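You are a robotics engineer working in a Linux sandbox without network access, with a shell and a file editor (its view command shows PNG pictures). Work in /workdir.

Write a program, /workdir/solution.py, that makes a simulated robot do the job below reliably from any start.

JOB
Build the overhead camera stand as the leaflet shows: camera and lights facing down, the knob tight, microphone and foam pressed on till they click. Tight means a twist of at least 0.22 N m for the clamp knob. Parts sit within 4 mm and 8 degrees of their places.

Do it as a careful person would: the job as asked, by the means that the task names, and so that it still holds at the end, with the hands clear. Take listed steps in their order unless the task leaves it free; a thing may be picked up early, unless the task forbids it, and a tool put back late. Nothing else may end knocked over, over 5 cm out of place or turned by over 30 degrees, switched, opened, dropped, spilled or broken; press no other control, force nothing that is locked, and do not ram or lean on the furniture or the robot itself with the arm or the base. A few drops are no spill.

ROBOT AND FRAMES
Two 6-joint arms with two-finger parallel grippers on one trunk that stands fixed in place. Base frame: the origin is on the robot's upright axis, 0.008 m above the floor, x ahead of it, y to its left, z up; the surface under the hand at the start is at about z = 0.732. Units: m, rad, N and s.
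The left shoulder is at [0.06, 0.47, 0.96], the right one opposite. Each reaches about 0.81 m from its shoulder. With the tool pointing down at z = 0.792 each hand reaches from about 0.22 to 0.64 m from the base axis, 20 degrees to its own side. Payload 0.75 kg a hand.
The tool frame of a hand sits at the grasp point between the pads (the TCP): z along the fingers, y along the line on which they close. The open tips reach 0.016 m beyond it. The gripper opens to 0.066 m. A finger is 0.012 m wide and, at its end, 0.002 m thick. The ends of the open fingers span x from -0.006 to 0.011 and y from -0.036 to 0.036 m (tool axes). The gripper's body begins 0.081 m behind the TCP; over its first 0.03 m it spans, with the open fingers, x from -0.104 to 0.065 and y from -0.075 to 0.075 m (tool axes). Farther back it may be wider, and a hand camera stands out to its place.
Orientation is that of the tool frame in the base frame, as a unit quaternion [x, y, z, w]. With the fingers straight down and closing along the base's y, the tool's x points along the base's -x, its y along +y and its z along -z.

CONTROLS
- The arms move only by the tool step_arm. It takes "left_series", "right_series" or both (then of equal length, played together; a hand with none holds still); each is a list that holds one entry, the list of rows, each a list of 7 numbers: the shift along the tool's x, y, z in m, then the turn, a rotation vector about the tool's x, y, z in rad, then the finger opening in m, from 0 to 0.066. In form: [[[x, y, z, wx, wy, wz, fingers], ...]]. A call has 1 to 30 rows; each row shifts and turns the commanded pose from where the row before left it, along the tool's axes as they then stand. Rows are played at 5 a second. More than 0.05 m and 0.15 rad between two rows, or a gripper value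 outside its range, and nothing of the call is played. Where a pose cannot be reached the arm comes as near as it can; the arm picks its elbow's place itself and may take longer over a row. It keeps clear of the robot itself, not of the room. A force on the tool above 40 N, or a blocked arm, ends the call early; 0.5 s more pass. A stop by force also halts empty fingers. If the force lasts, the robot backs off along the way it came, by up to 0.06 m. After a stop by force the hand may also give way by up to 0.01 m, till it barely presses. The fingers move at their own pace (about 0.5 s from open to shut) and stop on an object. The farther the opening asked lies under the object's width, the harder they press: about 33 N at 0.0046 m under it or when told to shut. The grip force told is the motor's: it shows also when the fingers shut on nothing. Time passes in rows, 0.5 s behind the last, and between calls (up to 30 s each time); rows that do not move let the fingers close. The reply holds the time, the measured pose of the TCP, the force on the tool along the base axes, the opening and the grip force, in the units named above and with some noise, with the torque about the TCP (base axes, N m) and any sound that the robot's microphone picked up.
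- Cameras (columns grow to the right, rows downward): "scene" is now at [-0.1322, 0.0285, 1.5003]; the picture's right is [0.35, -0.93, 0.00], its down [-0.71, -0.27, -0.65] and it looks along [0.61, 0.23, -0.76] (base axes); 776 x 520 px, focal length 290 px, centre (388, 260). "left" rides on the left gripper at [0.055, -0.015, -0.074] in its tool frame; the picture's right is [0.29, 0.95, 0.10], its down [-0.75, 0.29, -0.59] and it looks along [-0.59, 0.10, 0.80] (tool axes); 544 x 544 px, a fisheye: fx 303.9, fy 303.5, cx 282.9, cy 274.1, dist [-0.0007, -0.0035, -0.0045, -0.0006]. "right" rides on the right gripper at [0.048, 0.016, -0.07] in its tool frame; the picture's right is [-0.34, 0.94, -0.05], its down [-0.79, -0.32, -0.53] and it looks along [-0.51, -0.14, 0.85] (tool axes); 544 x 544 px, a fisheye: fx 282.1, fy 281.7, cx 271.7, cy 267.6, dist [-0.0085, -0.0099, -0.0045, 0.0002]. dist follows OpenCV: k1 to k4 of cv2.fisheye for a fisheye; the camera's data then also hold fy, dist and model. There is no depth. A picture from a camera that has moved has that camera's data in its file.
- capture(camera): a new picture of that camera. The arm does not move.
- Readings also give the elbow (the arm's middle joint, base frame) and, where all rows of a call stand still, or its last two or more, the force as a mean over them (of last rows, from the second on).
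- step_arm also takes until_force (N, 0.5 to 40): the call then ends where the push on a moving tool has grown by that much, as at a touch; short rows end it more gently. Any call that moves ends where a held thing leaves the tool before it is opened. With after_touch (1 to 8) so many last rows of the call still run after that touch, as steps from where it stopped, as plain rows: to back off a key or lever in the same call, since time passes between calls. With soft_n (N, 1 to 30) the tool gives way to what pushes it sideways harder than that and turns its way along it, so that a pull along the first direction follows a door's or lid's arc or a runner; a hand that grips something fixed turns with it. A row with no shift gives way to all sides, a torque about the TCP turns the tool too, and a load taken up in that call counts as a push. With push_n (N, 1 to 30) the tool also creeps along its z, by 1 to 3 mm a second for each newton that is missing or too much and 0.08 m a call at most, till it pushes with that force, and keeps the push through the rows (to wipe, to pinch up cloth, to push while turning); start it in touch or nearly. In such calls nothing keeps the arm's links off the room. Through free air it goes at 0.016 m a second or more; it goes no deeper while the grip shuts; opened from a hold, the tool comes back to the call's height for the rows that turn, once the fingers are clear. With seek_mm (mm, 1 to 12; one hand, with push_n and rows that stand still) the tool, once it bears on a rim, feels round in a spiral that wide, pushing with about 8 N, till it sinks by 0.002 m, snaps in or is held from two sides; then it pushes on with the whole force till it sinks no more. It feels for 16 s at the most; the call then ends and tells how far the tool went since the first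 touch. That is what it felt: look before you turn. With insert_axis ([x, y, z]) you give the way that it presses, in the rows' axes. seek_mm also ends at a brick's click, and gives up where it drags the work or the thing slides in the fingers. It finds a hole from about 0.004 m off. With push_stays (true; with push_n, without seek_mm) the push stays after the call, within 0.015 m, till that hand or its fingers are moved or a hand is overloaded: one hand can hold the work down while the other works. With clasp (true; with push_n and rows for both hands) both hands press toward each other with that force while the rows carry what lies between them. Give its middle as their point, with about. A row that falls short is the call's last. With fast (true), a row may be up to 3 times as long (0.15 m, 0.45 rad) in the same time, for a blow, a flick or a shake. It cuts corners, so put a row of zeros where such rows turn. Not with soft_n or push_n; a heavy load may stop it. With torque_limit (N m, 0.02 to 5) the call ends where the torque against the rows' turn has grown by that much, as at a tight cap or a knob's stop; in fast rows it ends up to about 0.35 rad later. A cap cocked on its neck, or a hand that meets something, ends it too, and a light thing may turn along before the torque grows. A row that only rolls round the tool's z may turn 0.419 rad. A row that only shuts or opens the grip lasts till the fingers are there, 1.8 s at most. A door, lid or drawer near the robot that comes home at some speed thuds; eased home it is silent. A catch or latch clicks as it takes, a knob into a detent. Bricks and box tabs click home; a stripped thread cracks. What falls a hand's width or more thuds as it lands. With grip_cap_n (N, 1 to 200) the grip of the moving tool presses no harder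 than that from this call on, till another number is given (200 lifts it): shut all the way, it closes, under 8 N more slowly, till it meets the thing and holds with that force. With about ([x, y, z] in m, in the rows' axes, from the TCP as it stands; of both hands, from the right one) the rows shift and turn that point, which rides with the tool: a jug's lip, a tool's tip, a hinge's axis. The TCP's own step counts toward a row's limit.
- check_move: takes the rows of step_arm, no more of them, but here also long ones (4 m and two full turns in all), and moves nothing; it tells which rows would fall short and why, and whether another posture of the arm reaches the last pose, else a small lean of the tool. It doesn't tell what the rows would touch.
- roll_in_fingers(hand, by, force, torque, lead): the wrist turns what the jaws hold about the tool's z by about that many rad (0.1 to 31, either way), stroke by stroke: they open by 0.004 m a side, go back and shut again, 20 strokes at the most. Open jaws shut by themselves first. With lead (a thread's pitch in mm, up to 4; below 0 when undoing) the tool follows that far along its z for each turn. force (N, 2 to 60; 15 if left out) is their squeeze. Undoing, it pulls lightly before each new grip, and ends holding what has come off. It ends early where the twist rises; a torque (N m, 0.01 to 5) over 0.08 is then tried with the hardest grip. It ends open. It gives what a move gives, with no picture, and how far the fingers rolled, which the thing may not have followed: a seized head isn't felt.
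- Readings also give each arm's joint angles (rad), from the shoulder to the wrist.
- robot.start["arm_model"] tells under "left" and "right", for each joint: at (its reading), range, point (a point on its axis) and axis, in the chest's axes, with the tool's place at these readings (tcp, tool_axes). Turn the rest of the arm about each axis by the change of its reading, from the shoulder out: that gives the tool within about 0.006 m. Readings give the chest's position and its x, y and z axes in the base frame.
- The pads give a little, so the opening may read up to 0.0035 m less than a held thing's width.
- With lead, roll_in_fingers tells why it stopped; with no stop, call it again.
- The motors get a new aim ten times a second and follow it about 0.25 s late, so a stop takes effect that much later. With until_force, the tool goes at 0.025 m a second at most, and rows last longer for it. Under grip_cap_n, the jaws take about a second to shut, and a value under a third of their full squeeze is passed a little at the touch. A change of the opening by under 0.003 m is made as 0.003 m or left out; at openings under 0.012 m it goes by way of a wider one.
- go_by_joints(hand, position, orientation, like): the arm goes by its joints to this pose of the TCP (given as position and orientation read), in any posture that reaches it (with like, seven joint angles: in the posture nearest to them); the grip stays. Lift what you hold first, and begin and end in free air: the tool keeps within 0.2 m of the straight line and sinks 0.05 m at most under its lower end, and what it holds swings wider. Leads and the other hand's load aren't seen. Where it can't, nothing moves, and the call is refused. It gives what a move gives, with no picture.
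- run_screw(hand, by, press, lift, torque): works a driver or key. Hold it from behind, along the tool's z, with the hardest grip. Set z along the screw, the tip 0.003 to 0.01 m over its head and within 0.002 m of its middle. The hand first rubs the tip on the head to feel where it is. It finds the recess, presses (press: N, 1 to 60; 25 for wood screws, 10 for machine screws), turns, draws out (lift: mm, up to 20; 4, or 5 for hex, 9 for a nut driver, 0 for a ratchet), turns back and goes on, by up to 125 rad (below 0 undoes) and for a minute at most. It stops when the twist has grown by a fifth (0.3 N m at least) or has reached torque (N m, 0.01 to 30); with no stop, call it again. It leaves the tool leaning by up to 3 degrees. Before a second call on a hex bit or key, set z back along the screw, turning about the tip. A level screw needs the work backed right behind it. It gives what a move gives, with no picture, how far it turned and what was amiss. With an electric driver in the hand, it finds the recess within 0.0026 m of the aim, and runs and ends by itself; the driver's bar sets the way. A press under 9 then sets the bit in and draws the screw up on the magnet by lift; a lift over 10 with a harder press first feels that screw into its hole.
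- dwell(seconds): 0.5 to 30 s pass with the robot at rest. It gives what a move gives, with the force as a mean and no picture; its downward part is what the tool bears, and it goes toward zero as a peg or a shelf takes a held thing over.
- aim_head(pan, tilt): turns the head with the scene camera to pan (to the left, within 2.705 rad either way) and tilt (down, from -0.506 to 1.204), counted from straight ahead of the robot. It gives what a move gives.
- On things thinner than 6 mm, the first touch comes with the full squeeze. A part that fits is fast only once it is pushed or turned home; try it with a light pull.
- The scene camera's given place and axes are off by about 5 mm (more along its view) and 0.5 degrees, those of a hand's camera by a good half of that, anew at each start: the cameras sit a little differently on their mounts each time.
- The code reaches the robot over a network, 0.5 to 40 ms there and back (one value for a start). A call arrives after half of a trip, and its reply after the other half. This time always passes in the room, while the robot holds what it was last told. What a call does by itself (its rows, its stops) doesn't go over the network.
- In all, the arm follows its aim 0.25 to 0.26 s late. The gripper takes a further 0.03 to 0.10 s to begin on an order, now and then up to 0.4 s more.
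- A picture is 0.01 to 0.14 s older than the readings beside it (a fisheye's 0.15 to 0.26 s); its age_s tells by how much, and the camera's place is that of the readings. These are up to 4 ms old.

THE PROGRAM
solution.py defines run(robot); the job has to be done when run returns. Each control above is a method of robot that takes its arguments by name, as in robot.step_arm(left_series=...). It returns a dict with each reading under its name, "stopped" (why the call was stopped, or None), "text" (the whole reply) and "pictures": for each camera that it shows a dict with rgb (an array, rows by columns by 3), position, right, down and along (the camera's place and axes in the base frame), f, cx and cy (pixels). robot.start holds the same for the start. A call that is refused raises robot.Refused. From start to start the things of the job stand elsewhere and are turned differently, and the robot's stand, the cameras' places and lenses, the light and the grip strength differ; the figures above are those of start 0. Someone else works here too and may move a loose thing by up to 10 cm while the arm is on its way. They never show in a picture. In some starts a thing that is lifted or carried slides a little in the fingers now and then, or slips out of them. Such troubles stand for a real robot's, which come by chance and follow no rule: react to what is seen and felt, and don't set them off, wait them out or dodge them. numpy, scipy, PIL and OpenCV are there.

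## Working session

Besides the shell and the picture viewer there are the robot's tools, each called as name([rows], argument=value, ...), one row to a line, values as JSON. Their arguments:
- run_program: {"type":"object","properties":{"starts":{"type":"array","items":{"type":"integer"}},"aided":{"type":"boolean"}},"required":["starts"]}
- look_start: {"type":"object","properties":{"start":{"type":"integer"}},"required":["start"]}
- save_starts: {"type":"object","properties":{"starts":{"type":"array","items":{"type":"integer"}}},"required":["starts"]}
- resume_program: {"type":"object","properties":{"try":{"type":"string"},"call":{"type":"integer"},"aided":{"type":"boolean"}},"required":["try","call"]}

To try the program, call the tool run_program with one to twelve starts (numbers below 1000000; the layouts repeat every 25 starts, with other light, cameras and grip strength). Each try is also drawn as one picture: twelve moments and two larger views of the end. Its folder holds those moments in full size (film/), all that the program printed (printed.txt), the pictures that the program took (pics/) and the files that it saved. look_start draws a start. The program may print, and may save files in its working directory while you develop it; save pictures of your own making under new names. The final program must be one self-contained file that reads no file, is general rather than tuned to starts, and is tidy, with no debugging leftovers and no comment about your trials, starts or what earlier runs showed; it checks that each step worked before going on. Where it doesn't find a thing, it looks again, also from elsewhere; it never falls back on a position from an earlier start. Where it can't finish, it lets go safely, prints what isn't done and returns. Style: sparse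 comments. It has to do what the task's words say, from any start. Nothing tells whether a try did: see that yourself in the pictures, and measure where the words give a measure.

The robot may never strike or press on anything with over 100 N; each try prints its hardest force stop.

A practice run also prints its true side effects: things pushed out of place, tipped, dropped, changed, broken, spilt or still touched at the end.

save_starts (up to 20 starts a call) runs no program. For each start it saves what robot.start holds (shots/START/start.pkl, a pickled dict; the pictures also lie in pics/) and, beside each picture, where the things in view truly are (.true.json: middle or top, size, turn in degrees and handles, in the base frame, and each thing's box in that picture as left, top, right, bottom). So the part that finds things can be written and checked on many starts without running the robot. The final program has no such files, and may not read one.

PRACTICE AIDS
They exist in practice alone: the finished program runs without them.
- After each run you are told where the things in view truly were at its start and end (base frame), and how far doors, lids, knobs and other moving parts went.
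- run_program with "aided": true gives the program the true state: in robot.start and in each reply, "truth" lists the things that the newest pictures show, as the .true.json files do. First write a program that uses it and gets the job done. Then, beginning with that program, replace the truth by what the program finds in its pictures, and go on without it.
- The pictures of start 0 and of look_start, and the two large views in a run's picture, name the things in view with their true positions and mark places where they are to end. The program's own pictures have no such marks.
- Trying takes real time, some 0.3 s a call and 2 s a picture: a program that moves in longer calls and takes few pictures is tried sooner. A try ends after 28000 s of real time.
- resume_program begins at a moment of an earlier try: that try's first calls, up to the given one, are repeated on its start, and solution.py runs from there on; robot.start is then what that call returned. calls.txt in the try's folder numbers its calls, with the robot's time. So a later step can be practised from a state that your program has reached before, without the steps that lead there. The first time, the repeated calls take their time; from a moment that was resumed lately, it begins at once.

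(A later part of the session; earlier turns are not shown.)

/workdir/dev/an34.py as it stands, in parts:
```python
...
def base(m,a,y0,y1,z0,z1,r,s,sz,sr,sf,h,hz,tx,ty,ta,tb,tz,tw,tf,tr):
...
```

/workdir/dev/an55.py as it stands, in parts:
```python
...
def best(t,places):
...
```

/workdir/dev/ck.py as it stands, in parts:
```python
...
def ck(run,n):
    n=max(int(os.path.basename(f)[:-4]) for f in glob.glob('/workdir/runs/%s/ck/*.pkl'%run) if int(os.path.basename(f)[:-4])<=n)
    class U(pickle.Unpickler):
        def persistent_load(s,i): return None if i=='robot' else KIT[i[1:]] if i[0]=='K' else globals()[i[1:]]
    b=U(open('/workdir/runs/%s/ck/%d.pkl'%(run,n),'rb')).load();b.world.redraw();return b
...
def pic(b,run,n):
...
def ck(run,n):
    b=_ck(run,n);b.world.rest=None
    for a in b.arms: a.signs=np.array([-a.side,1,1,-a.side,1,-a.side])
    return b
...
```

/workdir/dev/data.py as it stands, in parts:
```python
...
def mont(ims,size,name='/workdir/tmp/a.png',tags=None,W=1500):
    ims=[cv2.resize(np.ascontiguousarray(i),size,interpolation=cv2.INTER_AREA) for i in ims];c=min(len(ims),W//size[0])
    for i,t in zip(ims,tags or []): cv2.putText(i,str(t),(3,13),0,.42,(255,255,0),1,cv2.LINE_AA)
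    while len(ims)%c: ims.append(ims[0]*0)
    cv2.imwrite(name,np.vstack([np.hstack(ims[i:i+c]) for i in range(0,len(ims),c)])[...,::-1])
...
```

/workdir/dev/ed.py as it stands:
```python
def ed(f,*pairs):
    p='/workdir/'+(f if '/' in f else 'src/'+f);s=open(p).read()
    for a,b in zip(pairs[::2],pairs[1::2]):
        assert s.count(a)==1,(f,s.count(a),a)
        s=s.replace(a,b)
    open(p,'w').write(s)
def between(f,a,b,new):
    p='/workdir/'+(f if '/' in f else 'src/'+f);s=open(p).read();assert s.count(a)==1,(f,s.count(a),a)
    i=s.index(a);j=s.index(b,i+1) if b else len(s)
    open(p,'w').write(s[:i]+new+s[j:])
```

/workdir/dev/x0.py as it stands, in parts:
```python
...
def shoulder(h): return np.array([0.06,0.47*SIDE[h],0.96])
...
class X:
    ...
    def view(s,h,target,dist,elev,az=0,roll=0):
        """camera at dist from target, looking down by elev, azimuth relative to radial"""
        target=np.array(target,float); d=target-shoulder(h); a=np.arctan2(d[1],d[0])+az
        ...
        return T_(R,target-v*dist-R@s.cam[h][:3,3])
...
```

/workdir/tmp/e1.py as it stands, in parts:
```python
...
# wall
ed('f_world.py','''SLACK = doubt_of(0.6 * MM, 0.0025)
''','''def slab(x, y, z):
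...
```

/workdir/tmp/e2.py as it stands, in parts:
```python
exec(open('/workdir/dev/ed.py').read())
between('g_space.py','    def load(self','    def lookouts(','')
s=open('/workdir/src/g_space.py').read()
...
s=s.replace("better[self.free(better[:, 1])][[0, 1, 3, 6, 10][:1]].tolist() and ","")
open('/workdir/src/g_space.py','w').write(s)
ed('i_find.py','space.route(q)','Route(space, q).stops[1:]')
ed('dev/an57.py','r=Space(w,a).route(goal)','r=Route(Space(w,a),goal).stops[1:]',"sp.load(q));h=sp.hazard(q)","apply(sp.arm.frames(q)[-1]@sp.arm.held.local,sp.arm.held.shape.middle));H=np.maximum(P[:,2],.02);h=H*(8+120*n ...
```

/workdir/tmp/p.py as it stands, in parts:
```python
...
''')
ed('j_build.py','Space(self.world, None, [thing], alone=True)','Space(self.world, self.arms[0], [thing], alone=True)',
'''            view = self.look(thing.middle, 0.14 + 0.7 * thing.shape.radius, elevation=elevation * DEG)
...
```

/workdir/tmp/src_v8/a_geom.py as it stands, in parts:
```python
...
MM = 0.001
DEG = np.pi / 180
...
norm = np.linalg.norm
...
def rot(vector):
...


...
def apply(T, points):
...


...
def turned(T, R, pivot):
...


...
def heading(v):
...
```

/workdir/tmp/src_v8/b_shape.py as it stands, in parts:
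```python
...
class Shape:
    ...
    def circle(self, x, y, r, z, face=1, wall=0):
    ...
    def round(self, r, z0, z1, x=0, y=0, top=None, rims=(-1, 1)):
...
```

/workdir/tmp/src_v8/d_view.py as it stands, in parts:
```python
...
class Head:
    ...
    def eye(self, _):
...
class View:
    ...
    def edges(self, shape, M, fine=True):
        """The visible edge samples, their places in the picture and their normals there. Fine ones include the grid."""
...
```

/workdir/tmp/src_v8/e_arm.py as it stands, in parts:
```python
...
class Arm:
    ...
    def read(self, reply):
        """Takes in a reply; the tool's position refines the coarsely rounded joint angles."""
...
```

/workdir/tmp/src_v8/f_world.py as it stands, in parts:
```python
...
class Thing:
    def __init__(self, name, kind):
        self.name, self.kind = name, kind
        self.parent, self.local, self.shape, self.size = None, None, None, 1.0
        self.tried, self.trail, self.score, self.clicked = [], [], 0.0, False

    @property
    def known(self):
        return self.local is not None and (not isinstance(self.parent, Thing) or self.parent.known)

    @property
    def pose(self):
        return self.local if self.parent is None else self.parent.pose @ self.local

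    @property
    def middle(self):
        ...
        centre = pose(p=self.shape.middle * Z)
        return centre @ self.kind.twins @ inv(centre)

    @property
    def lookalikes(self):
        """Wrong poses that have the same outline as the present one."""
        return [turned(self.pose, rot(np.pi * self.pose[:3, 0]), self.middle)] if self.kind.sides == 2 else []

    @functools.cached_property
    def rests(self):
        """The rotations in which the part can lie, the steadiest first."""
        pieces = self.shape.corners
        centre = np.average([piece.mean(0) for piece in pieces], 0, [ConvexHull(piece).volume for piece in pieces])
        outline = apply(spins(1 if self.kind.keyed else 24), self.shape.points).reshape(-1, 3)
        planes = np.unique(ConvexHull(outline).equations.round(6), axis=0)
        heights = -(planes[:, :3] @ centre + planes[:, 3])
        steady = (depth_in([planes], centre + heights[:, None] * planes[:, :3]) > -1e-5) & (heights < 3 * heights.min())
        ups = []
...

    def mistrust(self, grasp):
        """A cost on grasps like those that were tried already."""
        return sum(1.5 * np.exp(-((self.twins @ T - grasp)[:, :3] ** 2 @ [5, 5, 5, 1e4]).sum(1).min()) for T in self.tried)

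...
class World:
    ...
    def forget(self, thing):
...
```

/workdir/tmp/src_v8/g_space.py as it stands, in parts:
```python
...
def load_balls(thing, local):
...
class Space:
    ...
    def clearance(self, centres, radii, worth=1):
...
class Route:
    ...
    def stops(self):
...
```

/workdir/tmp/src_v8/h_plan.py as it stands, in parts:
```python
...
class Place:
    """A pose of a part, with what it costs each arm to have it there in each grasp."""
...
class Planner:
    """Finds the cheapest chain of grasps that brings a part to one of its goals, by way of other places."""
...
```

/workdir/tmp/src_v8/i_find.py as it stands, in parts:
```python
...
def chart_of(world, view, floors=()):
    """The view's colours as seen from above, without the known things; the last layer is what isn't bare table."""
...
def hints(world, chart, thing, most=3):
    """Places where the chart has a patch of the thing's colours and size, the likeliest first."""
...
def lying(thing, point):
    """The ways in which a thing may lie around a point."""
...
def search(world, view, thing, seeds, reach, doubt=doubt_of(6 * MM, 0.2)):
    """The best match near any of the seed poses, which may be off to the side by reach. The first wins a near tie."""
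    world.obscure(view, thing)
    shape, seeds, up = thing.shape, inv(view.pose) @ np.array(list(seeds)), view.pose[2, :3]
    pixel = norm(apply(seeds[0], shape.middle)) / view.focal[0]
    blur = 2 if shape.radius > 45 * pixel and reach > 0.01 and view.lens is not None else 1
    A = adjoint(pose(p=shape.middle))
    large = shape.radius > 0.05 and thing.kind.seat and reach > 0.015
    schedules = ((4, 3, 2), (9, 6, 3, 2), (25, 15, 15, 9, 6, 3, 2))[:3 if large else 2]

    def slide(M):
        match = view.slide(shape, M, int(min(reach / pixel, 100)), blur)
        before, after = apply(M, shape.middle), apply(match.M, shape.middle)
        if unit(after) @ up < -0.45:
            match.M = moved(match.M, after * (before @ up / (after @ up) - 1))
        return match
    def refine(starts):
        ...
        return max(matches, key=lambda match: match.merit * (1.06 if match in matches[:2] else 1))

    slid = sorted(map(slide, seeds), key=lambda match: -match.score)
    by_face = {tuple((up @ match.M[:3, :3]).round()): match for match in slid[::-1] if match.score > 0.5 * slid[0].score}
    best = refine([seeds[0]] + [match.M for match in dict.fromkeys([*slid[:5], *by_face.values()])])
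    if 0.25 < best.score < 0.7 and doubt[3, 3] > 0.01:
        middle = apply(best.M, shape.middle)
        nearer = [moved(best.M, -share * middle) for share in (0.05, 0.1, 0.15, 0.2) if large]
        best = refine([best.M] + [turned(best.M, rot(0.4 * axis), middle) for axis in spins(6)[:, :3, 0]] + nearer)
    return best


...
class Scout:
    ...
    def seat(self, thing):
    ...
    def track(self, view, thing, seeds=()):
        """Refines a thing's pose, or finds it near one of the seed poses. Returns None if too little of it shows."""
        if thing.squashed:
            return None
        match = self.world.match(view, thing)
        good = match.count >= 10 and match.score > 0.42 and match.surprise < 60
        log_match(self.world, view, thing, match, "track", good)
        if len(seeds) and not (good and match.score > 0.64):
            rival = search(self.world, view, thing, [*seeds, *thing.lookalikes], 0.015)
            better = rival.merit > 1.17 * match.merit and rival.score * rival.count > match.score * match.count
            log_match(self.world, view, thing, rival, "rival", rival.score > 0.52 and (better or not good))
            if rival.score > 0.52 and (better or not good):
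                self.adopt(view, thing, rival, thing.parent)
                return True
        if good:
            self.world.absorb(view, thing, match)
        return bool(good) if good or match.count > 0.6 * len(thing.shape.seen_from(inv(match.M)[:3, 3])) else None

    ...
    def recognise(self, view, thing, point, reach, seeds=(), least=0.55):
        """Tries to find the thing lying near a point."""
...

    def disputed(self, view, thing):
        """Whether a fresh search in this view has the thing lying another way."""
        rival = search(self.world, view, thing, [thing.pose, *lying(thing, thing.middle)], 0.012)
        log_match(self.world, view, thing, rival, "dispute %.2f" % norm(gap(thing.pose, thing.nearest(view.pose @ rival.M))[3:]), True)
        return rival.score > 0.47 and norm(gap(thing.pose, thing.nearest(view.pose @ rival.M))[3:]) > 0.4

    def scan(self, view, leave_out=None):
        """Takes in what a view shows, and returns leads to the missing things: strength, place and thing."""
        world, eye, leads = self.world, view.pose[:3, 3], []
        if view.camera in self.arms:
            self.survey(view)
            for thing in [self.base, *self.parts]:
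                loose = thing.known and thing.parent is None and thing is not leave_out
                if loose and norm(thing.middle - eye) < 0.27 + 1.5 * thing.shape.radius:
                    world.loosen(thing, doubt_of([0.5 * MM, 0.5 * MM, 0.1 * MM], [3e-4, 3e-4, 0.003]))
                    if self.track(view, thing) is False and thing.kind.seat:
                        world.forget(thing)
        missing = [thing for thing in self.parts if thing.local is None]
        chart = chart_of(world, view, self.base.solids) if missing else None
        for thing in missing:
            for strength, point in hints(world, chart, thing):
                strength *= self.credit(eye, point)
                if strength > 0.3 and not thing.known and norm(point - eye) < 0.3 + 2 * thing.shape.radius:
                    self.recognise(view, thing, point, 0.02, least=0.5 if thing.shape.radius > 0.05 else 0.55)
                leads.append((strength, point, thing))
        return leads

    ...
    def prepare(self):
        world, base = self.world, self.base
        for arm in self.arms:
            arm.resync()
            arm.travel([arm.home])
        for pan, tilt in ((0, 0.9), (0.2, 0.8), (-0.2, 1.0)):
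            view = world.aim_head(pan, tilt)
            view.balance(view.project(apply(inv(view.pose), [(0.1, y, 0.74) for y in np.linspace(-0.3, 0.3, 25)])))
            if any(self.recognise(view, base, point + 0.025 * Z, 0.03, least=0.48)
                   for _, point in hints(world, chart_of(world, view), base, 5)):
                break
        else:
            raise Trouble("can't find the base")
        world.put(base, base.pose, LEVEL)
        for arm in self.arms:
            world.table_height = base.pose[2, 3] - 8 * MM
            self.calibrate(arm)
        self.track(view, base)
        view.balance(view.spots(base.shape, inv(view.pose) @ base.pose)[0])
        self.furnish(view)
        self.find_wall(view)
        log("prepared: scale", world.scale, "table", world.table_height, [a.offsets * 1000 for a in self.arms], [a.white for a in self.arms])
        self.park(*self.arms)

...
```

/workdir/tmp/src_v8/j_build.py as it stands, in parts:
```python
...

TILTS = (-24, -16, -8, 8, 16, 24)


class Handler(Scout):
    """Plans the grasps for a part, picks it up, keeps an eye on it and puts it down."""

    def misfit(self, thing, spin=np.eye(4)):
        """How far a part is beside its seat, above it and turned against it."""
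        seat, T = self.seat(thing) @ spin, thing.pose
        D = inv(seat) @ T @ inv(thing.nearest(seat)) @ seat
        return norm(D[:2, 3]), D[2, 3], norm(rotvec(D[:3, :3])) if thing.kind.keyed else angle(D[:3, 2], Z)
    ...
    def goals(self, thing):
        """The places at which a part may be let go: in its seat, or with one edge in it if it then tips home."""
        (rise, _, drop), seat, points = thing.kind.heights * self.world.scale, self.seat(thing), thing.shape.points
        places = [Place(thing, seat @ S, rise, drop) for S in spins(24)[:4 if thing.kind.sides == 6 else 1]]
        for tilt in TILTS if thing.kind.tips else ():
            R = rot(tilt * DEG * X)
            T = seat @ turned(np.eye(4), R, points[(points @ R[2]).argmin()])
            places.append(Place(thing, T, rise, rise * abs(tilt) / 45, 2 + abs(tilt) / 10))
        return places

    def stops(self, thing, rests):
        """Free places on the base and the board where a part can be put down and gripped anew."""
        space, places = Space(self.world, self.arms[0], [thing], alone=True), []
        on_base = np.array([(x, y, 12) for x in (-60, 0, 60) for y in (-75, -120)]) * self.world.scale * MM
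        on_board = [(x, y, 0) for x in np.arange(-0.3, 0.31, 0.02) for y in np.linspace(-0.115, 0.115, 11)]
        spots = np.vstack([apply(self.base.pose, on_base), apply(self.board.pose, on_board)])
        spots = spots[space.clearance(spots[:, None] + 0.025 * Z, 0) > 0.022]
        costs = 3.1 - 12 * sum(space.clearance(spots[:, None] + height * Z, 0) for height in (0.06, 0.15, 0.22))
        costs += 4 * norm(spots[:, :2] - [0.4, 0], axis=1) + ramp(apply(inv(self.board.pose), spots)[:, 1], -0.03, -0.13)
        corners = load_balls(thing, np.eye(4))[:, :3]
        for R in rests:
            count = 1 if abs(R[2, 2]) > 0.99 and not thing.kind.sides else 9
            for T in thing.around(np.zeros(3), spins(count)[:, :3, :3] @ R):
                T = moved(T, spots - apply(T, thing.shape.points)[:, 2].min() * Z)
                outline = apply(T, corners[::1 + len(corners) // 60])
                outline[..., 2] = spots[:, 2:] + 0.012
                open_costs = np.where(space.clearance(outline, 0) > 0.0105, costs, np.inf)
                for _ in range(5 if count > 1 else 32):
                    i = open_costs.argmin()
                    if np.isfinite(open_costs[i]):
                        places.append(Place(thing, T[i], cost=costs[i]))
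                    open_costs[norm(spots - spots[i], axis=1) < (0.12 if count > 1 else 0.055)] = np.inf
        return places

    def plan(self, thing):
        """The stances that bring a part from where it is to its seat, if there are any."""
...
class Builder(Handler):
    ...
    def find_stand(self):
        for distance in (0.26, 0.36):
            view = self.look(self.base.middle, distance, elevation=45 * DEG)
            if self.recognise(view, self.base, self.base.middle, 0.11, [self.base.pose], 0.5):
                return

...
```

```bash
cd /workdir && cat src/h_plan.py; cat dev/p25.sh; W=250 dev/lg.sh 035_start120 340 365 | grep -v "track ok"
```

```text
# ---------------------------------------------------------------- grasps

GAPS = np.array([14, 10, 7]) * MM       # how much wider than a part the fingers open, from roomy to tight
HOVERS = np.array([22, 15, 9]) * MM     # how high above a place a part is brought before it is lowered
SKEWS = np.array([0, -15, 15, -30, 30]) * DEG


class Grasp:
    """The tool's pose in a part's frame, with the part's width between the fingers."""

    def __init__(self, T, width, cost=0.0, firm=True):
        self.T, self.width, self.cost, self.firm = T, width, cost, firm
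        self.openings = np.minimum(width + GAPS, WIDEST)

    def fits(self, thing):
        balls = np.vstack([hand_balls(self.openings[0]), hand_balls(self.width + (1.5 if self.firm else 7) * MM)])
        return (depth_in(thing.shape.solids, apply(self.T, balls[:, :3])) + balls[:, 3]).max() < 0


def grasps_of(thing, scale, rough):
    """The pinches of a part at every lean of the hand. Rough ones are skewed and serve only to carry it."""
    grasps, kind = [], thing.kind
    grips = kind.shoulders if kind.shoulders and isinstance(thing.parent, Thing) else kind.grips
    for rank, (middle, axis, width, beyond) in enumerate(grips):
        for y, skewed in itertools.product((axis, -axis)[:1 + kind.sides % 2], SKEWS if rough and kind.keyed else [0]):
            upright = pose(p=np.array(middle) * scale * MM) @ turn(2, skewed) @ pose(np.c_[np.cross(y, -Z), y, -Z])
            back = pose(p=np.array([-3.5, 0, beyond - 16 - 11 * abs(skewed)]) * MM)
            tools = upright @ turn(1, np.arange(-180, 180, 2.5 if rough and not skewed else 7.5) * DEG) @ back
            grasps += [Grasp(T, width * scale * MM * (1 + 0.7 * abs(skewed)), 0.6 * rank + 6 * abs(skewed), not skewed)
                       for T in tools]
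    return grasps


class Place:
    """A pose of a part, with what it costs each arm to have it there in each grasp."""

    def __init__(self, thing, T, rise=0.0, drop=0.0, cost=0.0):
        self.T, self.rise, self.drop, self.cost = T, rise, drop, cost
        self.poses = T @ thing.twins

    def rate(self, arm, grasps, floor):
        """Costs by grasp, twin and wrist posture, leaving obstacles aside."""
        tools = self.poses @ np.array([grasp.T for grasp in grasps])[:, None]
        lean = angle(tools[..., :3, 2], -Z)
        usable = lean < np.where(tools[..., 2, 3] - floor > 0.08, 95 * DEG, 62 * DEG)
        usable &= norm(apply(tools, -LINKS[6]) - arm.shoulder[:3, 3], axis=-1) < 0.605
        cost = np.full(lean.shape + (2,), np.inf, np.float32)
        T = tools[usable]
        q, above = arm.postures(T), arm.postures(moved(T, (self.rise + HOVERS[0]) * Z))
        effort = np.maximum(strain(q), 0.7 * strain(above)) + np.where(abs(q - above).max(-1) < 1, 0, np.inf)
        cost[usable] = effort + (0.35 * effort ** 2 if self.rise else 0) + (lean[usable, None] / (32 * DEG)) ** 2
        return cost

    def room(self, space, tools, opening, hover):
        """The hand's clearance at the place and on its ways in and out."""
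        tools = moved(tools, self.drop * Z)
        ways = [tools @ pose(p=-u * hover * Z) for u in (0, 1, 2.2)]
        ways += [moved(tools, u * (self.rise - self.drop + hover) * Z) for u in (0.5, 1)]
        return space.around_hand(np.array(ways), opening).min(0)

    def crowding(self, space, grasp, twins):
        """What the obstacles add to those costs."""
        tools = self.poses[twins] @ grasp.T
        roomy, tight = (self.room(space, tools, grasp.openings[k], HOVERS[k]) for k in (0, -1))
        tight = np.minimum(tight, 0.3 * space.around_forearm(space.arm.postures(tools)[:, 0]))
        cost = 3 * np.exp(-np.maximum(tight, -MM) / (1.5 * MM)) + 1.5 * np.exp(-np.maximum(roomy, 0) / (2 * MM))
        cost += sum(2 * (space.around_hand(tools @ pose(p=-back * Z), grasp.openings[-1]) < 0) for back in (0.07, 0.1))
        return np.where(tight > -MM, cost, np.inf)


class Stance:
    """One way of having a part at a place: the arm, its grasp and posture, and the part's pose."""

    def __init__(self, place, space, grasp, twin, branch, cost):
        self.place, self.arm, self.grasp, self.twin, self.cost = place, space.arm, grasp, twin, cost
        self.T = place.poses[twin]
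        tool = self.T @ grasp.T
        self.q = self.arm.postures(tool)[branch]
        self.opening, self.hover = max(itertools.product(grasp.openings, HOVERS), key=lambda pair: (
            min(place.room(space, tool, *pair), 2.5 * MM) + 0.1 * sum(pair)))


class Planner:
    """Finds the cheapest chain of grasps that brings a part to one of its goals, by way of other places."""

    REGRIP = 5.0

    def __init__(self, world, thing, goals, stops=(), lift=0.0, rough=False):
        self.thing, self.spaces = thing, {arm: Space(world, arm, [thing], alone=True) for arm in world.arms}
        grasps = grasps_of(thing, world.scale, rough)
        self.holder = thing.parent if thing.parent in world.arms else None
        if self.holder:
            grasps.append(Grasp(inv(thing.local), self.holder.grasp.width, np.inf, self.holder.grasp.firm))
        self.holds = list(itertools.product(world.arms, grasps))
        self.places = [*goals, *stops] + ([] if self.holder else [Place(thing, thing.pose, lift)])
        self.goals = len(goals)
        self.tables = [np.concatenate([place.rate(arm, grasps, world.table_height) for arm in world.arms])
                       for place in self.places]
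        self.best = np.array([table.min((1, 2)) for table in self.tables])
        self.best[:self.goals, [not grasp.firm for _, grasp in self.holds]] = np.inf
        self.effort = np.array([grasp.cost + thing.mistrust(grasp.T) for grasp in grasps] * 2)
        self.checked, self.stances = set(), []

    def chain(self):
        """The cheapest list of (place, hold) by the present costs."""
        extra = np.array([place.cost for place in self.places])
        taking = self.best + self.effort
        remaining = np.where(np.arange(len(self.places)) < self.goals, extra, np.inf)
        for _ in range(4):
            holding = (self.best + remaining[:, None]).min(0)
            remaining[self.goals:] = (extra + self.REGRIP + (taking + holding).min(1))[self.goals:]
        holding = (self.best + remaining[:, None]).min(0)
        links, place = [], len(self.places) - 1
        if self.holder:
            hold = max(i for i, (arm, _) in enumerate(self.holds) if arm is self.holder)
            place, total = (self.best[:, hold] + remaining).argmin(), holding[hold]
            links.append((place, hold))
        else:
            total = remaining[place] - self.REGRIP
        while np.isfinite(total) and place >= self.goals:
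            hold = (taking[place] + holding).argmin()
            links.append((place, hold))
            place = (self.best[:, hold] + remaining).argmin()
            links.append((place, hold))
        return links, total

    def solve(self):
        """Checks the cheapest chains for obstacles till one stands, and returns its cost."""
        while True:
            links, total = self.chain()
            if not np.isfinite(total):
                return total
            if self.checked.issuperset(links):
                for p, h in links:
                    (arm, grasp), choice = self.holds[h], divmod(self.tables[p][h].argmin(), 2)
                    self.stances.append(Stance(self.places[p], self.spaces[arm], grasp, *choice, self.best[p, h]))
                return total
            for p, h in set(links) - self.checked:
                (arm, grasp), costs = self.holds[h], self.tables[p][h]
                twins = np.flatnonzero(np.isfinite(costs).any(1))
                costs[twins] += self.places[p].crowding(self.spaces[arm], grasp, twins)[:, None]
                self.best[p, h] = costs.min()
                self.checked.add((p, h))
                if np.isfinite(grasp.cost) and not grasp.fits(self.thing):
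                    self.best[:, h] = np.inf
cd /workdir;(python3 dev/plan25.py "range(0,25,2)" "$@" > tmp/p0.txt 2>&1 &  python3 dev/plan25.py "range(1,25,2)" "$@" > tmp/p1.txt 2>&1; wait); sort -n tmp/p0.txt tmp/p1.txt
341 board [0.526 -0.036 0.745] -97.52
341 see 187 l spacer recognise foot 8 ok 0.90 n136 s0 [1.0 0.9 -2.0 -0.7 -29.3 -7.1]
345 board [0.527 -0.037 0.745] -97.43
345 see 191 l spacer dispute 0.00 ok 0.77 n162 s0 [0.2 0.1 -0.3 0.4 -2.3 0.5]
345 misfit spacer 364.7 -182.9 1.3
345 plan spacer ()
345 TROUBLE no grasp brings it to its place
347 ===== spacer t 539 cpu 90
351 board [0.526 -0.036 0.745] -97.53
351 see 194 l spacer recognise foot 7 ok 0.90 n136 s0 [0.0 -0.2 -0.1 12.5 1.0 5.5]
355 board [0.527 -0.037 0.745] -97.55
355 see 198 l spacer dispute 0.00 ok 0.80 n162 s0 [0.2 0.1 -0.3 -1.1 -3.0 -1.4]
355 misfit spacer 364.7 -182.9 1.1
355 plan spacer ()
355 TROUBLE no grasp brings it to its place
357 ===== spacer t 552 cpu 94
361 board [0.526 -0.036 0.745] -97.69
361 see 201 l spacer recognise foot 8 ok 0.89 n136 s0 [0.1 -0.2 -0.1 11.7 3.6 4.7]
365 board [0.527 -0.038 0.745] -97.33
365 see 205 l spacer dispute 0.00 ok 0.77 n162 s0 [0.3 0.2 -0.4 0.8 -3.6 -0.8]
365 misfit spacer 364.8 -183.0 1.0
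365 plan spacer ()
365 TROUBLE no grasp brings it to its place
```

```bash
cd /workdir && cat dev/plan25.py; cat > dev/an68.py <<'E'
exec(open('/workdir/dev/ck.py').read())
run='035_start120';b=ck(run,347);t=b.things['spacer'];print(t.middle,b.seat(t)[:3,3])
S=b.stops(t,t.rests[:1]);print(np.unique(np.array([s.T[:3,3] for s in S]).round(2),axis=0))
P=Planner(b.world,t,b.goals(t),S,0,True)
n=len(P.holds)//2
print('goal',P.best[0,:n].min(),P.best[0,n:].min(),'start',P.best[-1,:n].min(),P.best[-1,n:].min())
for i in range(1,6): print(P.places[i].T[:3,3],P.places[i].cost,P.best[i,:n].min(),P.best[i,n:].min())
print([r[2] for r in t.rests])
E
python3 dev/an68.py
```

```text
exec(open('/workdir/dev/data.py').read())
def truth_builder(st):
    class R: start=pickle.load(open('/workdir/shots/%d/start.pkl'%st,'rb'))
    b=Builder(R);w=b.world;tr={}
    for c in('scene','left','right'):
        for t in json.load(open('/workdir/shots/%d/pics/000_%s.true.json'%(st,c)))['things']:
            n=NAMES.get(t['name'],t['name'])
            if n=='first light' and n in tr and norm(np.subtract(tr[n]['centre'],t['centre']))>.01: n='second light'
            tr[n]=t
    tr.setdefault('camera stand board',dict(centre=np.add(tr['post']['centre'],[-.07,0,0]),yaw=-90,tilt=0));byaw=tr['camera stand board']['yaw']
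    w.scale=tr['base']['size'][0]/.2;w.redraw();z=tr['base']['foot_top_z'][0];w.table_height=z-.008
    for n,t in tr.items():
        n={'camera stand leaflet':'leaflet','camera stand board':'board'}.get(n,n)
        if n not in b.things: continue
        th=b.things[n];R=rot(Z*t['yaw']*DEG)
        if n in('camera','yoke'): R=R@[r for r in th.rests if r[2,2]>.9][0]
        if t['tilt']>45: R=R@rot(X*t['tilt']*DEG)
        if n=='post': R=rot(Z*(byaw+90)*DEG)@rot(X*90*DEG)
        T=th.around(np.array(t['centre']),R)
        if n=='board': T[2,3]=z
        else: T[2,3]+=t['foot_top_z'][0]-apply(T,th.shape.points)[:,2].min()*(n!='base')-T[2,3]*(n=='base')
        w.put(th,T,LEVEL)
    if not b.things['washer'].known: w.put(b.things['washer'],b.board.pose@pose(p=np.array([-235,-30,7])*w.scale*MM),LEVEL)
    for a in b.arms: a.q=a.home
    return b
if __name__=='__main__':
  for st in eval(sys.argv[1]):
    b=truth_builder(st);r=[];t0=time.time()
    for n in sum(STEPS,[]):
        th=b.things[n]
        if th.known and (len(sys.argv)<3 or n in sys.argv[2:]):
            try:
                P=b.plan(th)
                if not P: raise Trouble
                (len(P)>2 or P[-1].place.cost>0 or max(s.cost for s in P)>6) and r.append(n[:3]+' '+','.join('%s%.0f:%.0f'%(s.arm.name[0]+'~'*(not s.grasp.firm),angle((s.T@s.grasp.T)[:3,2],-Z)/DEG,s.cost) for s in P)+' t%.0f s%.1f c%.1f'%(angle(P[-1].place.T[:3,2],Z)/DEG,strain(P[-1].q),1000*P[-1].place.room(Space(b.world,P[-1].arm,[th],True),P[-1].T@P[-1].grasp.T,P[-1].opening,P[-1].hover)))
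            except Trouble:
                p=Planner(b.world,th,b.goals(th));o=[]
                for k in(0,-1):
                    for a in b.arms:
                        H=[h for h,(x,g) in enumerate(p.holds) if x is a and np.isfinite(p.best[k,h])]
                        o.append('%d/%d'%(sum(np.isfinite(p.places[k].crowding(p.spaces[a],p.holds[h][1],np.flatnonzero(np.isfinite(p.tables[k][h]).any(1)))).any() for h in H),len(H)))
                r.append(n.upper()+' goal %s %s start %s %s'%tuple(o))
        b.world.put(th,b.seat(th),LEVEL,b.carrier(th))
    print(st,'yaw %.0f'%(heading(b.base.pose[:3,0])/DEG),b.base.pose[:2,3],' | '.join(r),'%.0fs'%(time.time()-t0),flush=True)
[0.52 0.33 0.75] [ 0.55 -0.03  0.93]
[[ 0.52 -0.3   0.74]
 [ 0.55  0.16  0.74]
 [ 0.58  0.2   0.74]
 [ 0.6  -0.19  0.74]
 [ 0.63 -0.15  0.74]
 [ 0.64 -0.03  0.74]
 [ 0.64  0.09  0.74]
 [ 0.66  0.09  0.74]]
goal 4.266283 2.4090185 start 0.0003956035 inf
[0.55 0.16 0.74] 0.979030748228157 0.024414813 inf
[0.66 0.09 0.74] 1.1688511678370277 2.8587472 inf
[ 0.52 -0.3   0.74] 1.259538736919812 inf 2.9915967e-07
[ 0.6  -0.19  0.74] 1.2672223977465853 inf 0.15765847
[ 0.64 -0.03  0.74] 1.3553892924975337 inf 4.25929
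[array([0., 0., 1.]), array([0., 1., 0.])]
```

```bash
cd /workdir && cat > tmp/e.py <<'E'
exec(open('/workdir/dev/ed.py').read())
between('j_build.py','                open_costs = np.where(space.clearance(outline, 0)','        return places\n\n    def plan','''                free = np.where(space.clearance(outline, 0) > 0.0105, costs, np.inf)
                chosen = {*spread_out(spots, free, *((4, 0.12) if count > 1 else (30, 0.055))),
                          *spread_out(spots, free + 40 * out_of_reach, 3, 0.055)}
                places += [Place(thing, T[i], cost=costs[i]) for i in chosen]
''')
ed('j_build.py','''        corners = load_balls(thing, np.eye(4))[:, :3]
''','''        out_of_reach = np.max([norm((spots - arm.shoulder[:3, 3])[:, :2], axis=1) - 0.6 for arm in self.arms], 0).clip(0)
        corners = load_balls(thing, np.eye(4))[:, :3]
''','''TILTS = (-24, -16, -8, 8, 16, 24)
''','''TILTS = (-24, -16, -8, 8, 16, 24)


def spread_out(points, costs, count, apart):
    """The indices of the cheapest points that lie this far apart."""
    for _ in range(count):
        if np.isfinite(costs[i := costs.argmin()]):
            costs = np.where(norm(points - points[i], axis=1) < apart, np.inf, costs)
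            yield i
''')
between('f_world.py','''    @property
    def lookalikes''','''    @functools.cached_property
    def rests''','')
ed('f_world.py','''    def mistrust(self, grasp):''','''    def lookalike(self, T):
        """Pose T turned over about the part's first piece, which leaves much of the outline the same."""
        return turned(T, rot(np.pi * T[:3, 0]), apply(T, self.shape.corners[0].mean(0)))

    def mistrust(self, grasp):''')
ed('i_find.py','''[*seeds, *thing.lookalikes], 0.015)''','''[*seeds] + [thing.lookalike(thing.pose)] * (thing.kind.sides == 2), 0.015)''',
''' + nearer)
    return best
''',''' + nearer)
    return refine([best.M, thing.lookalike(best.M)]) if large else best
''','''[thing.pose, *lying(thing, thing.middle)], 0.012)''','''[thing.pose, *lying(thing, thing.middle)], 0.016)''')
E
python3 tmp/e.py; cat dev/lib.py; cat > dev/an65.py <<'E'
exec(open('/workdir/dev/ck.py').read())
run='035_start121';b=ck(run,75);ims=[];tags=[]
t=b.things['post']
for n in (45,49,75,79,83,90):
    v=pic(b,run,n)
    for seeds,reach in (([],.02),([t.pose],.025),([t.pose],.016)):
        t0=time.time();m=search(b.world,v,t,[*seeds,*lying(t,t.middle)],reach)
        print(n,'score %.2f count %d col %.2f merit %.2f'%(m.score,m.count,m.colours,m.merit),apply(v.pose@m.M,75*MM*Z),(v.pose@m.M)[:3,2],'%.1fs'%(time.time()-t0))
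b=ck('035_start120',347);t0=time.time();print([(s.arm.name,s.T[:3,3],s.cost) for s in b.plan(b.things['spacer'])],time.time()-t0)
E
python3 dev/an65.py; W=170 dev/lg.sh 035_start121 130 260 "base|TROUBLE" | head -30
```

```text
import os
os.environ['OPENBLAS_NUM_THREADS']='1'
import glob,pickle,sys,json,time
exec(compile(''.join(open(f).read() for f in sorted(glob.glob('/workdir/src/[a-z]_*.py'))),'src','exec'))
np.set_printoptions(suppress=True,linewidth=200,precision=2);cv2.setNumThreads(1)
def log(*a): pass
def log_match(*a): pass
def log_view(*a): pass
def plot(series,name='/workdir/tmp/a.png',w=1400,h=160,cols=1):
    ims=[]
    for tag,x,*ys in series:
        im=np.full((h,w//cols,3),255,'u1');x=np.asarray(x,float);al=np.concatenate(ys);lo,hi=np.nanpercentile(al,[0.3,99.7]);hi+=1e-9
        f=lambda y:h-6-(np.asarray(y)-lo)/(hi-lo)*(h-22)
        if lo<0<hi: cv2.line(im,(0,int(f(0))),(w,int(f(0))),(200,200,200))
        for y,c in zip(ys,((200,0,0),(0,0,220),(0,150,0),(0,150,200))):
            for u,v in zip((x-x.min())/np.ptp(x)*(w//cols-8)+4,f(y)):
                if np.isfinite(v): cv2.circle(im,(int(u),int(v)),1,c,-1)
        cv2.putText(im,'%s y %.3g..%.3g x %.4g..%.4g'%(tag,lo,hi,x.min(),x.max()),(4,12),0,.4,(0,0,0));im[-1]=0;im[:,-1]=0;ims.append(im)
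    while len(ims)%cols: ims.append(ims[0]*0)
    cv2.imwrite(name,np.vstack([np.hstack(ims[i:i+cols]) for i in range(0,len(ims),cols)]))
45 score 0.59 count 151 col 0.72 merit 1.37 [0.54 0.02 0.76] [ 0.52 -0.84 -0.17] 1.0s
45 score 0.65 count 223 col 0.77 merit 1.68 [0.54 0.03 0.76] [-0.36  0.93  0.02] 1.0s
45 score 0.65 count 223 col 0.77 merit 1.68 [0.54 0.03 0.76] [-0.36  0.93  0.02] 1.0s
49 score 0.75 count 195 col 0.99 merit 2.13 [0.54 0.03 0.76] [-0.35  0.94  0.02] 0.5s
49 score 0.74 count 195 col 0.99 merit 2.12 [0.54 0.03 0.76] [-0.35  0.94  0.02] 0.5s
49 score 0.74 count 195 col 0.99 merit 2.12 [0.54 0.03 0.76] [-0.35  0.94  0.02] 0.5s
75 score 0.78 count 95 col 0.99 merit 1.93 [0.54 0.04 0.75] [-0.36  0.93  0.04] 1.0s
75 score 0.78 count 95 col 0.99 merit 1.93 [0.54 0.04 0.75] [-0.36  0.93  0.04] 1.0s
75 score 0.78 count 95 col 0.99 merit 1.93 [0.54 0.04 0.75] [-0.36  0.93  0.04] 0.9s
79 score 0.64 count 221 col 0.99 merit 1.87 [0.54 0.03 0.75] [-0.35  0.94 -0.  ] 1.0s
79 score 0.64 count 221 col 0.99 merit 1.87 [0.54 0.03 0.75] [-0.35  0.94 -0.  ] 1.0s
79 score 0.64 count 221 col 0.99 merit 1.87 [0.54 0.03 0.75] [-0.35  0.94 -0.  ] 1.0s
83 score 0.74 count 172 col 0.99 merit 2.07 [0.54 0.03 0.75] [-0.35  0.94  0.01] 1.0s
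83 score 0.74 count 172 col 0.99 merit 2.07 [0.54 0.03 0.75] [-0.35  0.94  0.01] 1.0s
83 score 0.74 count 172 col 0.99 merit 2.07 [0.54 0.03 0.75] [-0.35  0.94  0.01] 1.0s
90 score 0.62 count 130 col 0.95 merit 1.60 [0.55 0.02 0.75] [ 0.36 -0.93 -0.07] 1.0s
90 score 0.78 count 164 col 0.99 merit 2.14 [0.54 0.03 0.76] [-0.35  0.94  0.01] 0.9s
90 score 0.78 count 164 col 0.99 merit 2.14 [0.54 0.03 0.76] [-0.35  0.94  0.01] 0.9s
[('left', array([0.52, 0.33, 0.74]), np.float32(0.24578911)), ('left', array([ 0.43, -0.02,  0.76]), np.float32(0.54486054)), ('right', array([ 0.43, -0.02,  0.76]), np.float32(2.4203892)), ('right', array([ 0.55, -0.03,  0.93]), np.float32(3.5228965))] 1.738556146621704
138 TROUBLE the fingers don't get round the post
148 see 91 l base track BAD 0.05 n759 s1 [-0.8 -0.4 -0.6 -0.6 -0.5 0.0]
152 see 96 l base track BAD 0.08 n738 s1 [0.1 0.3 -1.1 -0.9 -0.2 -0.2]
152 see 100 l base track BAD 0.07 n899 s2 [0.9 0.1 -0.9 -0.5 -0.7 -4.5]
160 see 103 l base track BAD 0.05 n854 s2 [0.3 0.9 0.2 0.8 -1.3 7.6]
164 see 109 l base track BAD 0.05 n764 s3 [-0.1 -0.2 1.0 2.1 -0.2 8.3]
168 see 113 l base track BAD 0.05 n589 s1 [0.8 -1.0 -0.5 -0.7 0.2 -6.4]
186 see 122 l base track BAD 0.03 n180 s2 [-2.2 0.8 -0.6 -0.8 1.3 -5.7]
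193 see 124 l base track BAD 0.03 n146 s1 [0.4 2.5 -0.6 1.0 0.2 -6.8]
194 see 125 r base track BAD 0.04 n698 s2 [-2.5 0.8 0.3 -2.7 1.7 4.3]
198 see 127 r base recognise foot 5 BAD 0.08 n750 s0 [7.8 -69.5 -4.5 2.3 -0.1 -644.1]
202 see 128 r base recognise foot 3 BAD 0.31 n883 s0 [24.7 -103.0 -6.7 5.4 -0.9 -364.5]
202 TROUBLE the stand isn't where it was
213 see 131 l base track BAD 0.03 n168 s1 [-1.3 0.7 -0.0 -0.1 0.3 -9.5]
220 see 133 l base track BAD 0.02 n140 s0 [0.0 -0.2 0.1 -0.2 -0.3 -10.5]
221 see 134 r base track BAD 0.04 n700 s0 [1.2 -0.2 -0.1 -0.8 0.2 -5.8]
225 see 136 r base recognise foot 14 BAD 0.10 n675 s0 [27.4 -78.2 4.4 2.3 -0.3 -655.1]
229 see 137 r base recognise foot 3 BAD 0.31 n879 s0 [25.3 -103.1 -6.2 5.1 -0.9 -365.3]
229 TROUBLE the stand isn't where it was
241 see 140 l base track BAD 0.07 n42 s2 [-0.1 -3.4 0.1 -0.2 -0.0 -2.1]
255 see 143 l base track BAD 0.05 n303 s0 [0.8 0.8 -0.2 0.2 0.2 7.5]
259 see 148 l base track BAD 0.03 n240 s0 [-0.4 -0.7 -0.5 0.0 -0.2 2.1]
```

```bash
cd /workdir && cat > tmp/e.py <<'E'
exec(open('/workdir/dev/ed.py').read())
ed('i_find.py','''large = shape.radius > 0.05 and thing.kind.seat and reach > 0.015''','''large = 0.05 < shape.radius < 0.2 and reach > 0.015''',
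'''                    if self.track(view, thing) is False and thing.kind.seat:
                        world.forget(thing)
''','''                    lost = self.track(view, thing) is False
                    if lost and thing is self.base:
                        self.spot_base(view)
                    elif lost:
                        world.forget(thing)
''','''            if any(self.recognise(view, base, point + 0.025 * Z, 0.03, least=0.48)
                   for _, point in hints(world, chart_of(world, view), base, 5)):
''','''            if self.spot_base(view, 0.48):
''','''    def disputed(self, view, thing):''','''    def spot_base(self, view, least=0.55):
        """Tries to find the base anywhere in a view."""
        return any(self.recognise(view, self.base, point + 0.025 * Z, 0.03, least=least)
                   for _, point in hints(self.world, chart_of(self.world, view), self.base, 5))

    def disputed(self, view, thing):''')
ed('j_build.py','''0.11, [self.base.pose], 0.5):''','''0.11, [self.base.pose], 0.5) or self.spot_base(view):''')
E
python3 tmp/e.py; cat > dev/an65.py <<'E'
exec(open('/workdir/dev/ck.py').read())
def log_match(w,v,t,m,tag,good): print('     ',t.name,tag,good,'%.2f'%m.score,m.count,(v.pose@m.M)[:3,3],'%.0f'%(heading((v.pose@m.M)[:3,0])/DEG))
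run='035_start121'
for n in (103,115,119,148,152,160,198,202):
    b=ck(run,110);v=pic(b,run,n);t0=time.time();print(n,b.spot_base(v),time.time()-t0)
    if n>190: b=ck(run,110);v=pic(b,run,n);print(b.recognise(v,b.base,b.base.middle,.11,[b.base.pose],.5))
E
python3 dev/an65.py
```

```text
      base recognise foot -68 False 0.40 102 [0.26 0.04 0.74] -114
103 False 1.368433952331543
      base recognise foot -53 False 0.45 97 [0.24 0.08 0.75] -115
115 False 1.356410026550293
      base recognise foot 5 False 0.41 729 [0.34 0.03 0.74] -114
119 False 1.4268856048583984
      base recognise foot 5 False 0.37 541 [0.34 0.03 0.74] -111
148 False 1.320657730102539
      base recognise foot 5 False 0.44 730 [0.34 0.03 0.74] -111
152 False 1.4424395561218262
      base recognise foot 5 False 0.37 549 [0.34 0.03 0.74] -111
160 False 1.32855224609375
      base recognise foot 9 False 0.30 582 [0.34 0.04 0.75] -108
198 False 1.3700025081634521
      base recognise foot -75 False 0.30 103 [0.25 0.11 0.73] -103
False
      base recognise foot 11 False 0.32 828 [0.33 0.04 0.75] -108
202 False 1.4395582675933838
      base recognise foot 3 False 0.32 852 [0.34 0.04 0.74] -110
False
```

```bash
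cd /workdir && cat > dev/an65.py <<'E'
exec(open('/workdir/dev/ck.py').read())
ims=[]
def log_match(w,v,t,m,tag,good):
    im=(255*(v.rgb/255.)**.75).astype('u1')
    for u in v.edges(t.shape,m.M)[1]: cv2.circle(im,(int(u[0]),int(u[1])),0,(0,255,0),-1)
    ims.append(im)
run='035_start121'
for n in (119,152,202):
    b=ck(run,110);v=pic(b,run,n);t0=time.time();print(n,b.spot_base(v),time.time()-t0)
mont(ims,(500,500))
E
python3 dev/an65.py
```

```text
119 False 1.5647773742675781
152 False 1.5737392902374268
202 False 1.493886947631836
```

View /workdir/tmp/a.png

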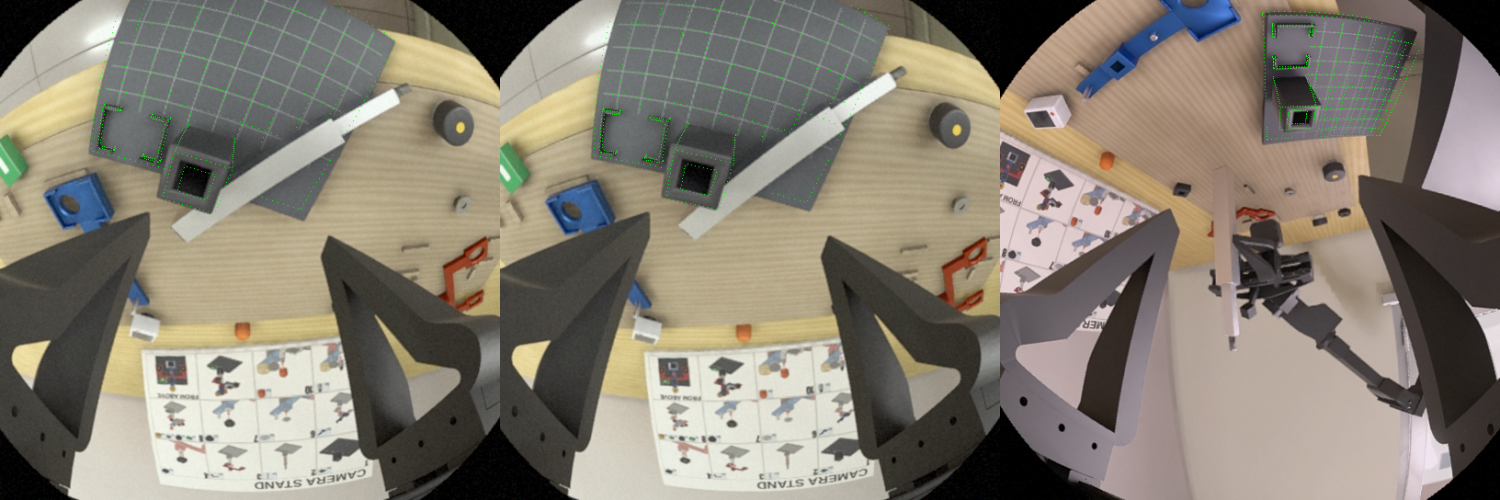

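```bash
cd /workdir && cat > tmp/e.py <<'E'
exec(open('/workdir/dev/ed.py').read())
ed('i_find.py','''large = 0.05 < shape.radius < 0.2 and reach > 0.015''','''large = shape.radius > 0.05 and thing.kind.seat and reach > 0.015''')
E
python3 tmp/e.py; W=230 dev/lg.sh 035_start89 360 700 | grep -v "track ok\|board\|track BAD.* n[0-9] " | grep -v " h \| over " | cut -c1-230 | head -70
```

```text
362 see 227 l washer recognise foot 13 ok 0.81 n82 s0 [0.6 0.2 1.0 -23.9 19.0 -0.9]
366 see 231 l washer dispute 0.01 ok 0.72 n87 s0 [0.1 -0.0 0.2 5.2 1.4 0.8]
366 misfit washer 208.8 -207.4 0.5
366 plan washer ((left [0.433 0.286 0.763] lean 14 w 23 0.3) (left [0.475 0.081 0.970] lean 15 w 23 1.1))
377 l at part [0.6 0.1 -0.0 -4.1 -0.5 -1.8] F [-1.000 0.000 0.100] w 37.0 
378 l closed 23.3 F [-0.400 -0.400 0.100] w 20.9 
381 see 235 l washer rival BAD 0.67 n52 s0 [-0.5 0.1 0.8 -32.1 6.1 28.9]
381 in hand vs plan [-0.1 -0.2 0.7 -2.4 -2.9 3.5]
381 plan washer ((left [0.475 0.081 0.973] lean 15 w 23 0.8))
386 see 237 l washer rival BAD 0.59 n59 s0 [0.1 0.4 0.9 13.8 -21.1 -1.6]
393 see 242 l washer rival ok 0.64 n54 s0 [-0.0 -0.1 -0.4 -473.1 38.6 110.9]
394 see 247 r post track BAD 0.27 n23 s0 [-0.0 -0.1 -0.1 0.8 -0.1 0.7]
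394 see 251 r washer track BAD 0.18 n27 s0 [-0.0 -0.0 0.2 36.7 -20.3 0.0]
394 TROUBLE the washer or its place has shifted
399 ===== washer t 562 cpu 83
399 plan washer ((left [0.475 0.081 0.970] lean 41 w 23 3.5))
412 see 258 l washer rival BAD 0.71 n52 s0 [0.3 -0.3 2.0 436.4 271.0 -45.3]
413 see 267 r washer track BAD 0.22 n20 s0 [-0.0 -0.1 0.5 -0.4 -8.5 0.0]
420 entered 0.2 10.0 0.3
425 see 275 l post track BAD 0.19 n13 s0 [-0.0 0.0 -0.1 -0.0 -0.0 -0.0]
425 entered 0.8 10.2 1.2
429 see 279 l washer rival BAD 0.72 n52 s0 [0.2 -0.3 1.5 433.3 258.7 -46.8]
430 see 288 r washer track BAD 0.31 n17 s1 [0.0 -0.2 1.0 3.5 -9.0 -0.0]
435 see 291 l post track BAD 0.29 n16 s1 [-0.2 0.1 -0.1 -0.6 -1.3 -0.2]
435 entered 0.2 10.2 0.2
439 entered 0.4 10.4 0.4
445 see 299 l washer rival BAD 0.71 n60 s0 [0.0 0.0 -0.5 359.8 242.2 -29.9]
446 see 308 r washer track BAD 0.22 n22 s1 [0.0 -0.3 1.0 6.0 -3.1 0.0]
461 see 310 l washer rival BAD 0.68 n52 s0 [0.2 -0.2 1.1 419.4 282.1 -44.0]
462 see 319 r washer track BAD 0.24 n22 s0 [-0.1 -0.2 0.4 3.9 0.9 -0.0]
471 see 322 l yoke track BAD 0.38 n13 s0 [0.0 0.0 -0.1 -0.1 -0.4 -0.0]
471 entered 1.2 12.0 0.6
477 see 326 l yoke track BAD 0.39 n13 s0 [-0.0 0.0 -0.0 0.2 0.3 -0.4]
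477 entered 1.1 10.9 1.1
481 see 329 l washer rival BAD 0.71 n61 s0 [0.0 -0.1 -0.1 367.2 227.6 -50.1]
482 see 338 r washer track BAD 0.26 n22 s0 [-0.1 -0.1 -0.0 4.1 5.8 -0.1]
488 entered 0.6 10.9 0.4
493 see 345 l post track BAD 0.17 n16 s0 [-0.0 0.0 -0.1 -0.3 -0.1 -0.4]
493 see 346 l yoke track BAD 0.33 n14 s1 [0.1 -0.0 -0.2 -0.3 -1.0 0.0]
493 entered 1.3 10.3 1.0
500 see 357 r washer track BAD 0.17 n22 s0 [-0.1 -0.1 0.0 1.1 -0.8 -0.0]
507 entered 0.7 10.3 0.4
513 entered 0.8 10.7 1.6
517 see 367 l washer rival BAD 0.73 n52 s0 [0.2 -0.3 1.8 427.6 228.2 -82.3]
518 see 376 r washer track BAD 0.32 n21 s0 [-0.0 -0.1 0.3 5.9 7.4 -0.0]
529 see 378 l washer rival ok 0.77 n52 s0 [0.3 -0.3 2.0 421.4 244.0 -81.7]
530 TROUBLE the washer or its place has shifted
535 ===== washer t 693 cpu 91
543 see 390 l washer rival BAD 0.64 n52 s0 [-0.0 -0.2 -0.6 -65.5 -8.1 -0.2]
557 see 395 l washer recognise foot 6 ok 0.77 n81 s0 [-0.2 -0.7 -2.6 217.7 32.0 -24.0]
561 see 400 l washer dispute 0.03 ok 0.75 n82 s0 [-0.2 -0.3 -1.0 -16.6 25.8 2.2]
561 misfit washer 177.6 -215.1 1.1
561 plan washer ()
561 TROUBLE no grasp brings it to its place
563 ===== washer t 757 cpu 114
567 see 403 l washer recognise foot 6 ok 0.77 n82 s0 [-0.1 0.3 -0.1 19.9 10.1 2.2]
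571 see 408 l washer dispute 0.03 ok 0.76 n82 s0 [-0.3 -0.4 -1.2 -23.0 13.4 0.5]
571 misfit washer 177.4 -214.2 1.5
571 plan washer ((left [0.460 0.258 0.755] lean 6 w 23 6.6) (left [0.475 0.082 0.970] lean 8 w 23 2))
582 l at part [-0.7 0.0 -0.6 2.1 0.5 0.7] F [0.800 0.100 -1.000] w 36.8 
583 l closed 23.3 F [0.700 -0.800 0.200] w 22.1 
586 in hand vs plan [1.8 0.9 -1.1 2.8 -7.1 3.7]
586 plan washer ((left [0.475 0.082 0.970] lean 8 w 23 2.1))
611 see 426 l washer track BAD 0.08 n40 s0 [-0.1 0.3 -0.0 1.1 -0.5 -0.0]
611 see 427 l washer rival ok 0.76 n44 s0 [2.9 1.8 0.6 -204.0 179.6 -0.9]
611 see 431 l boom track BAD 0.33 n199 s10 [0.5 0.3 0.1 -0.5 1.4 2.5]
611 entered 1.8 9.9 14.7
612 TROUBLE the washer or its place has shifted
617 ===== washer t 844 cpu 126
617 plan washer ((left [0.475 0.081 0.971] lean 21 w 23 1))
```

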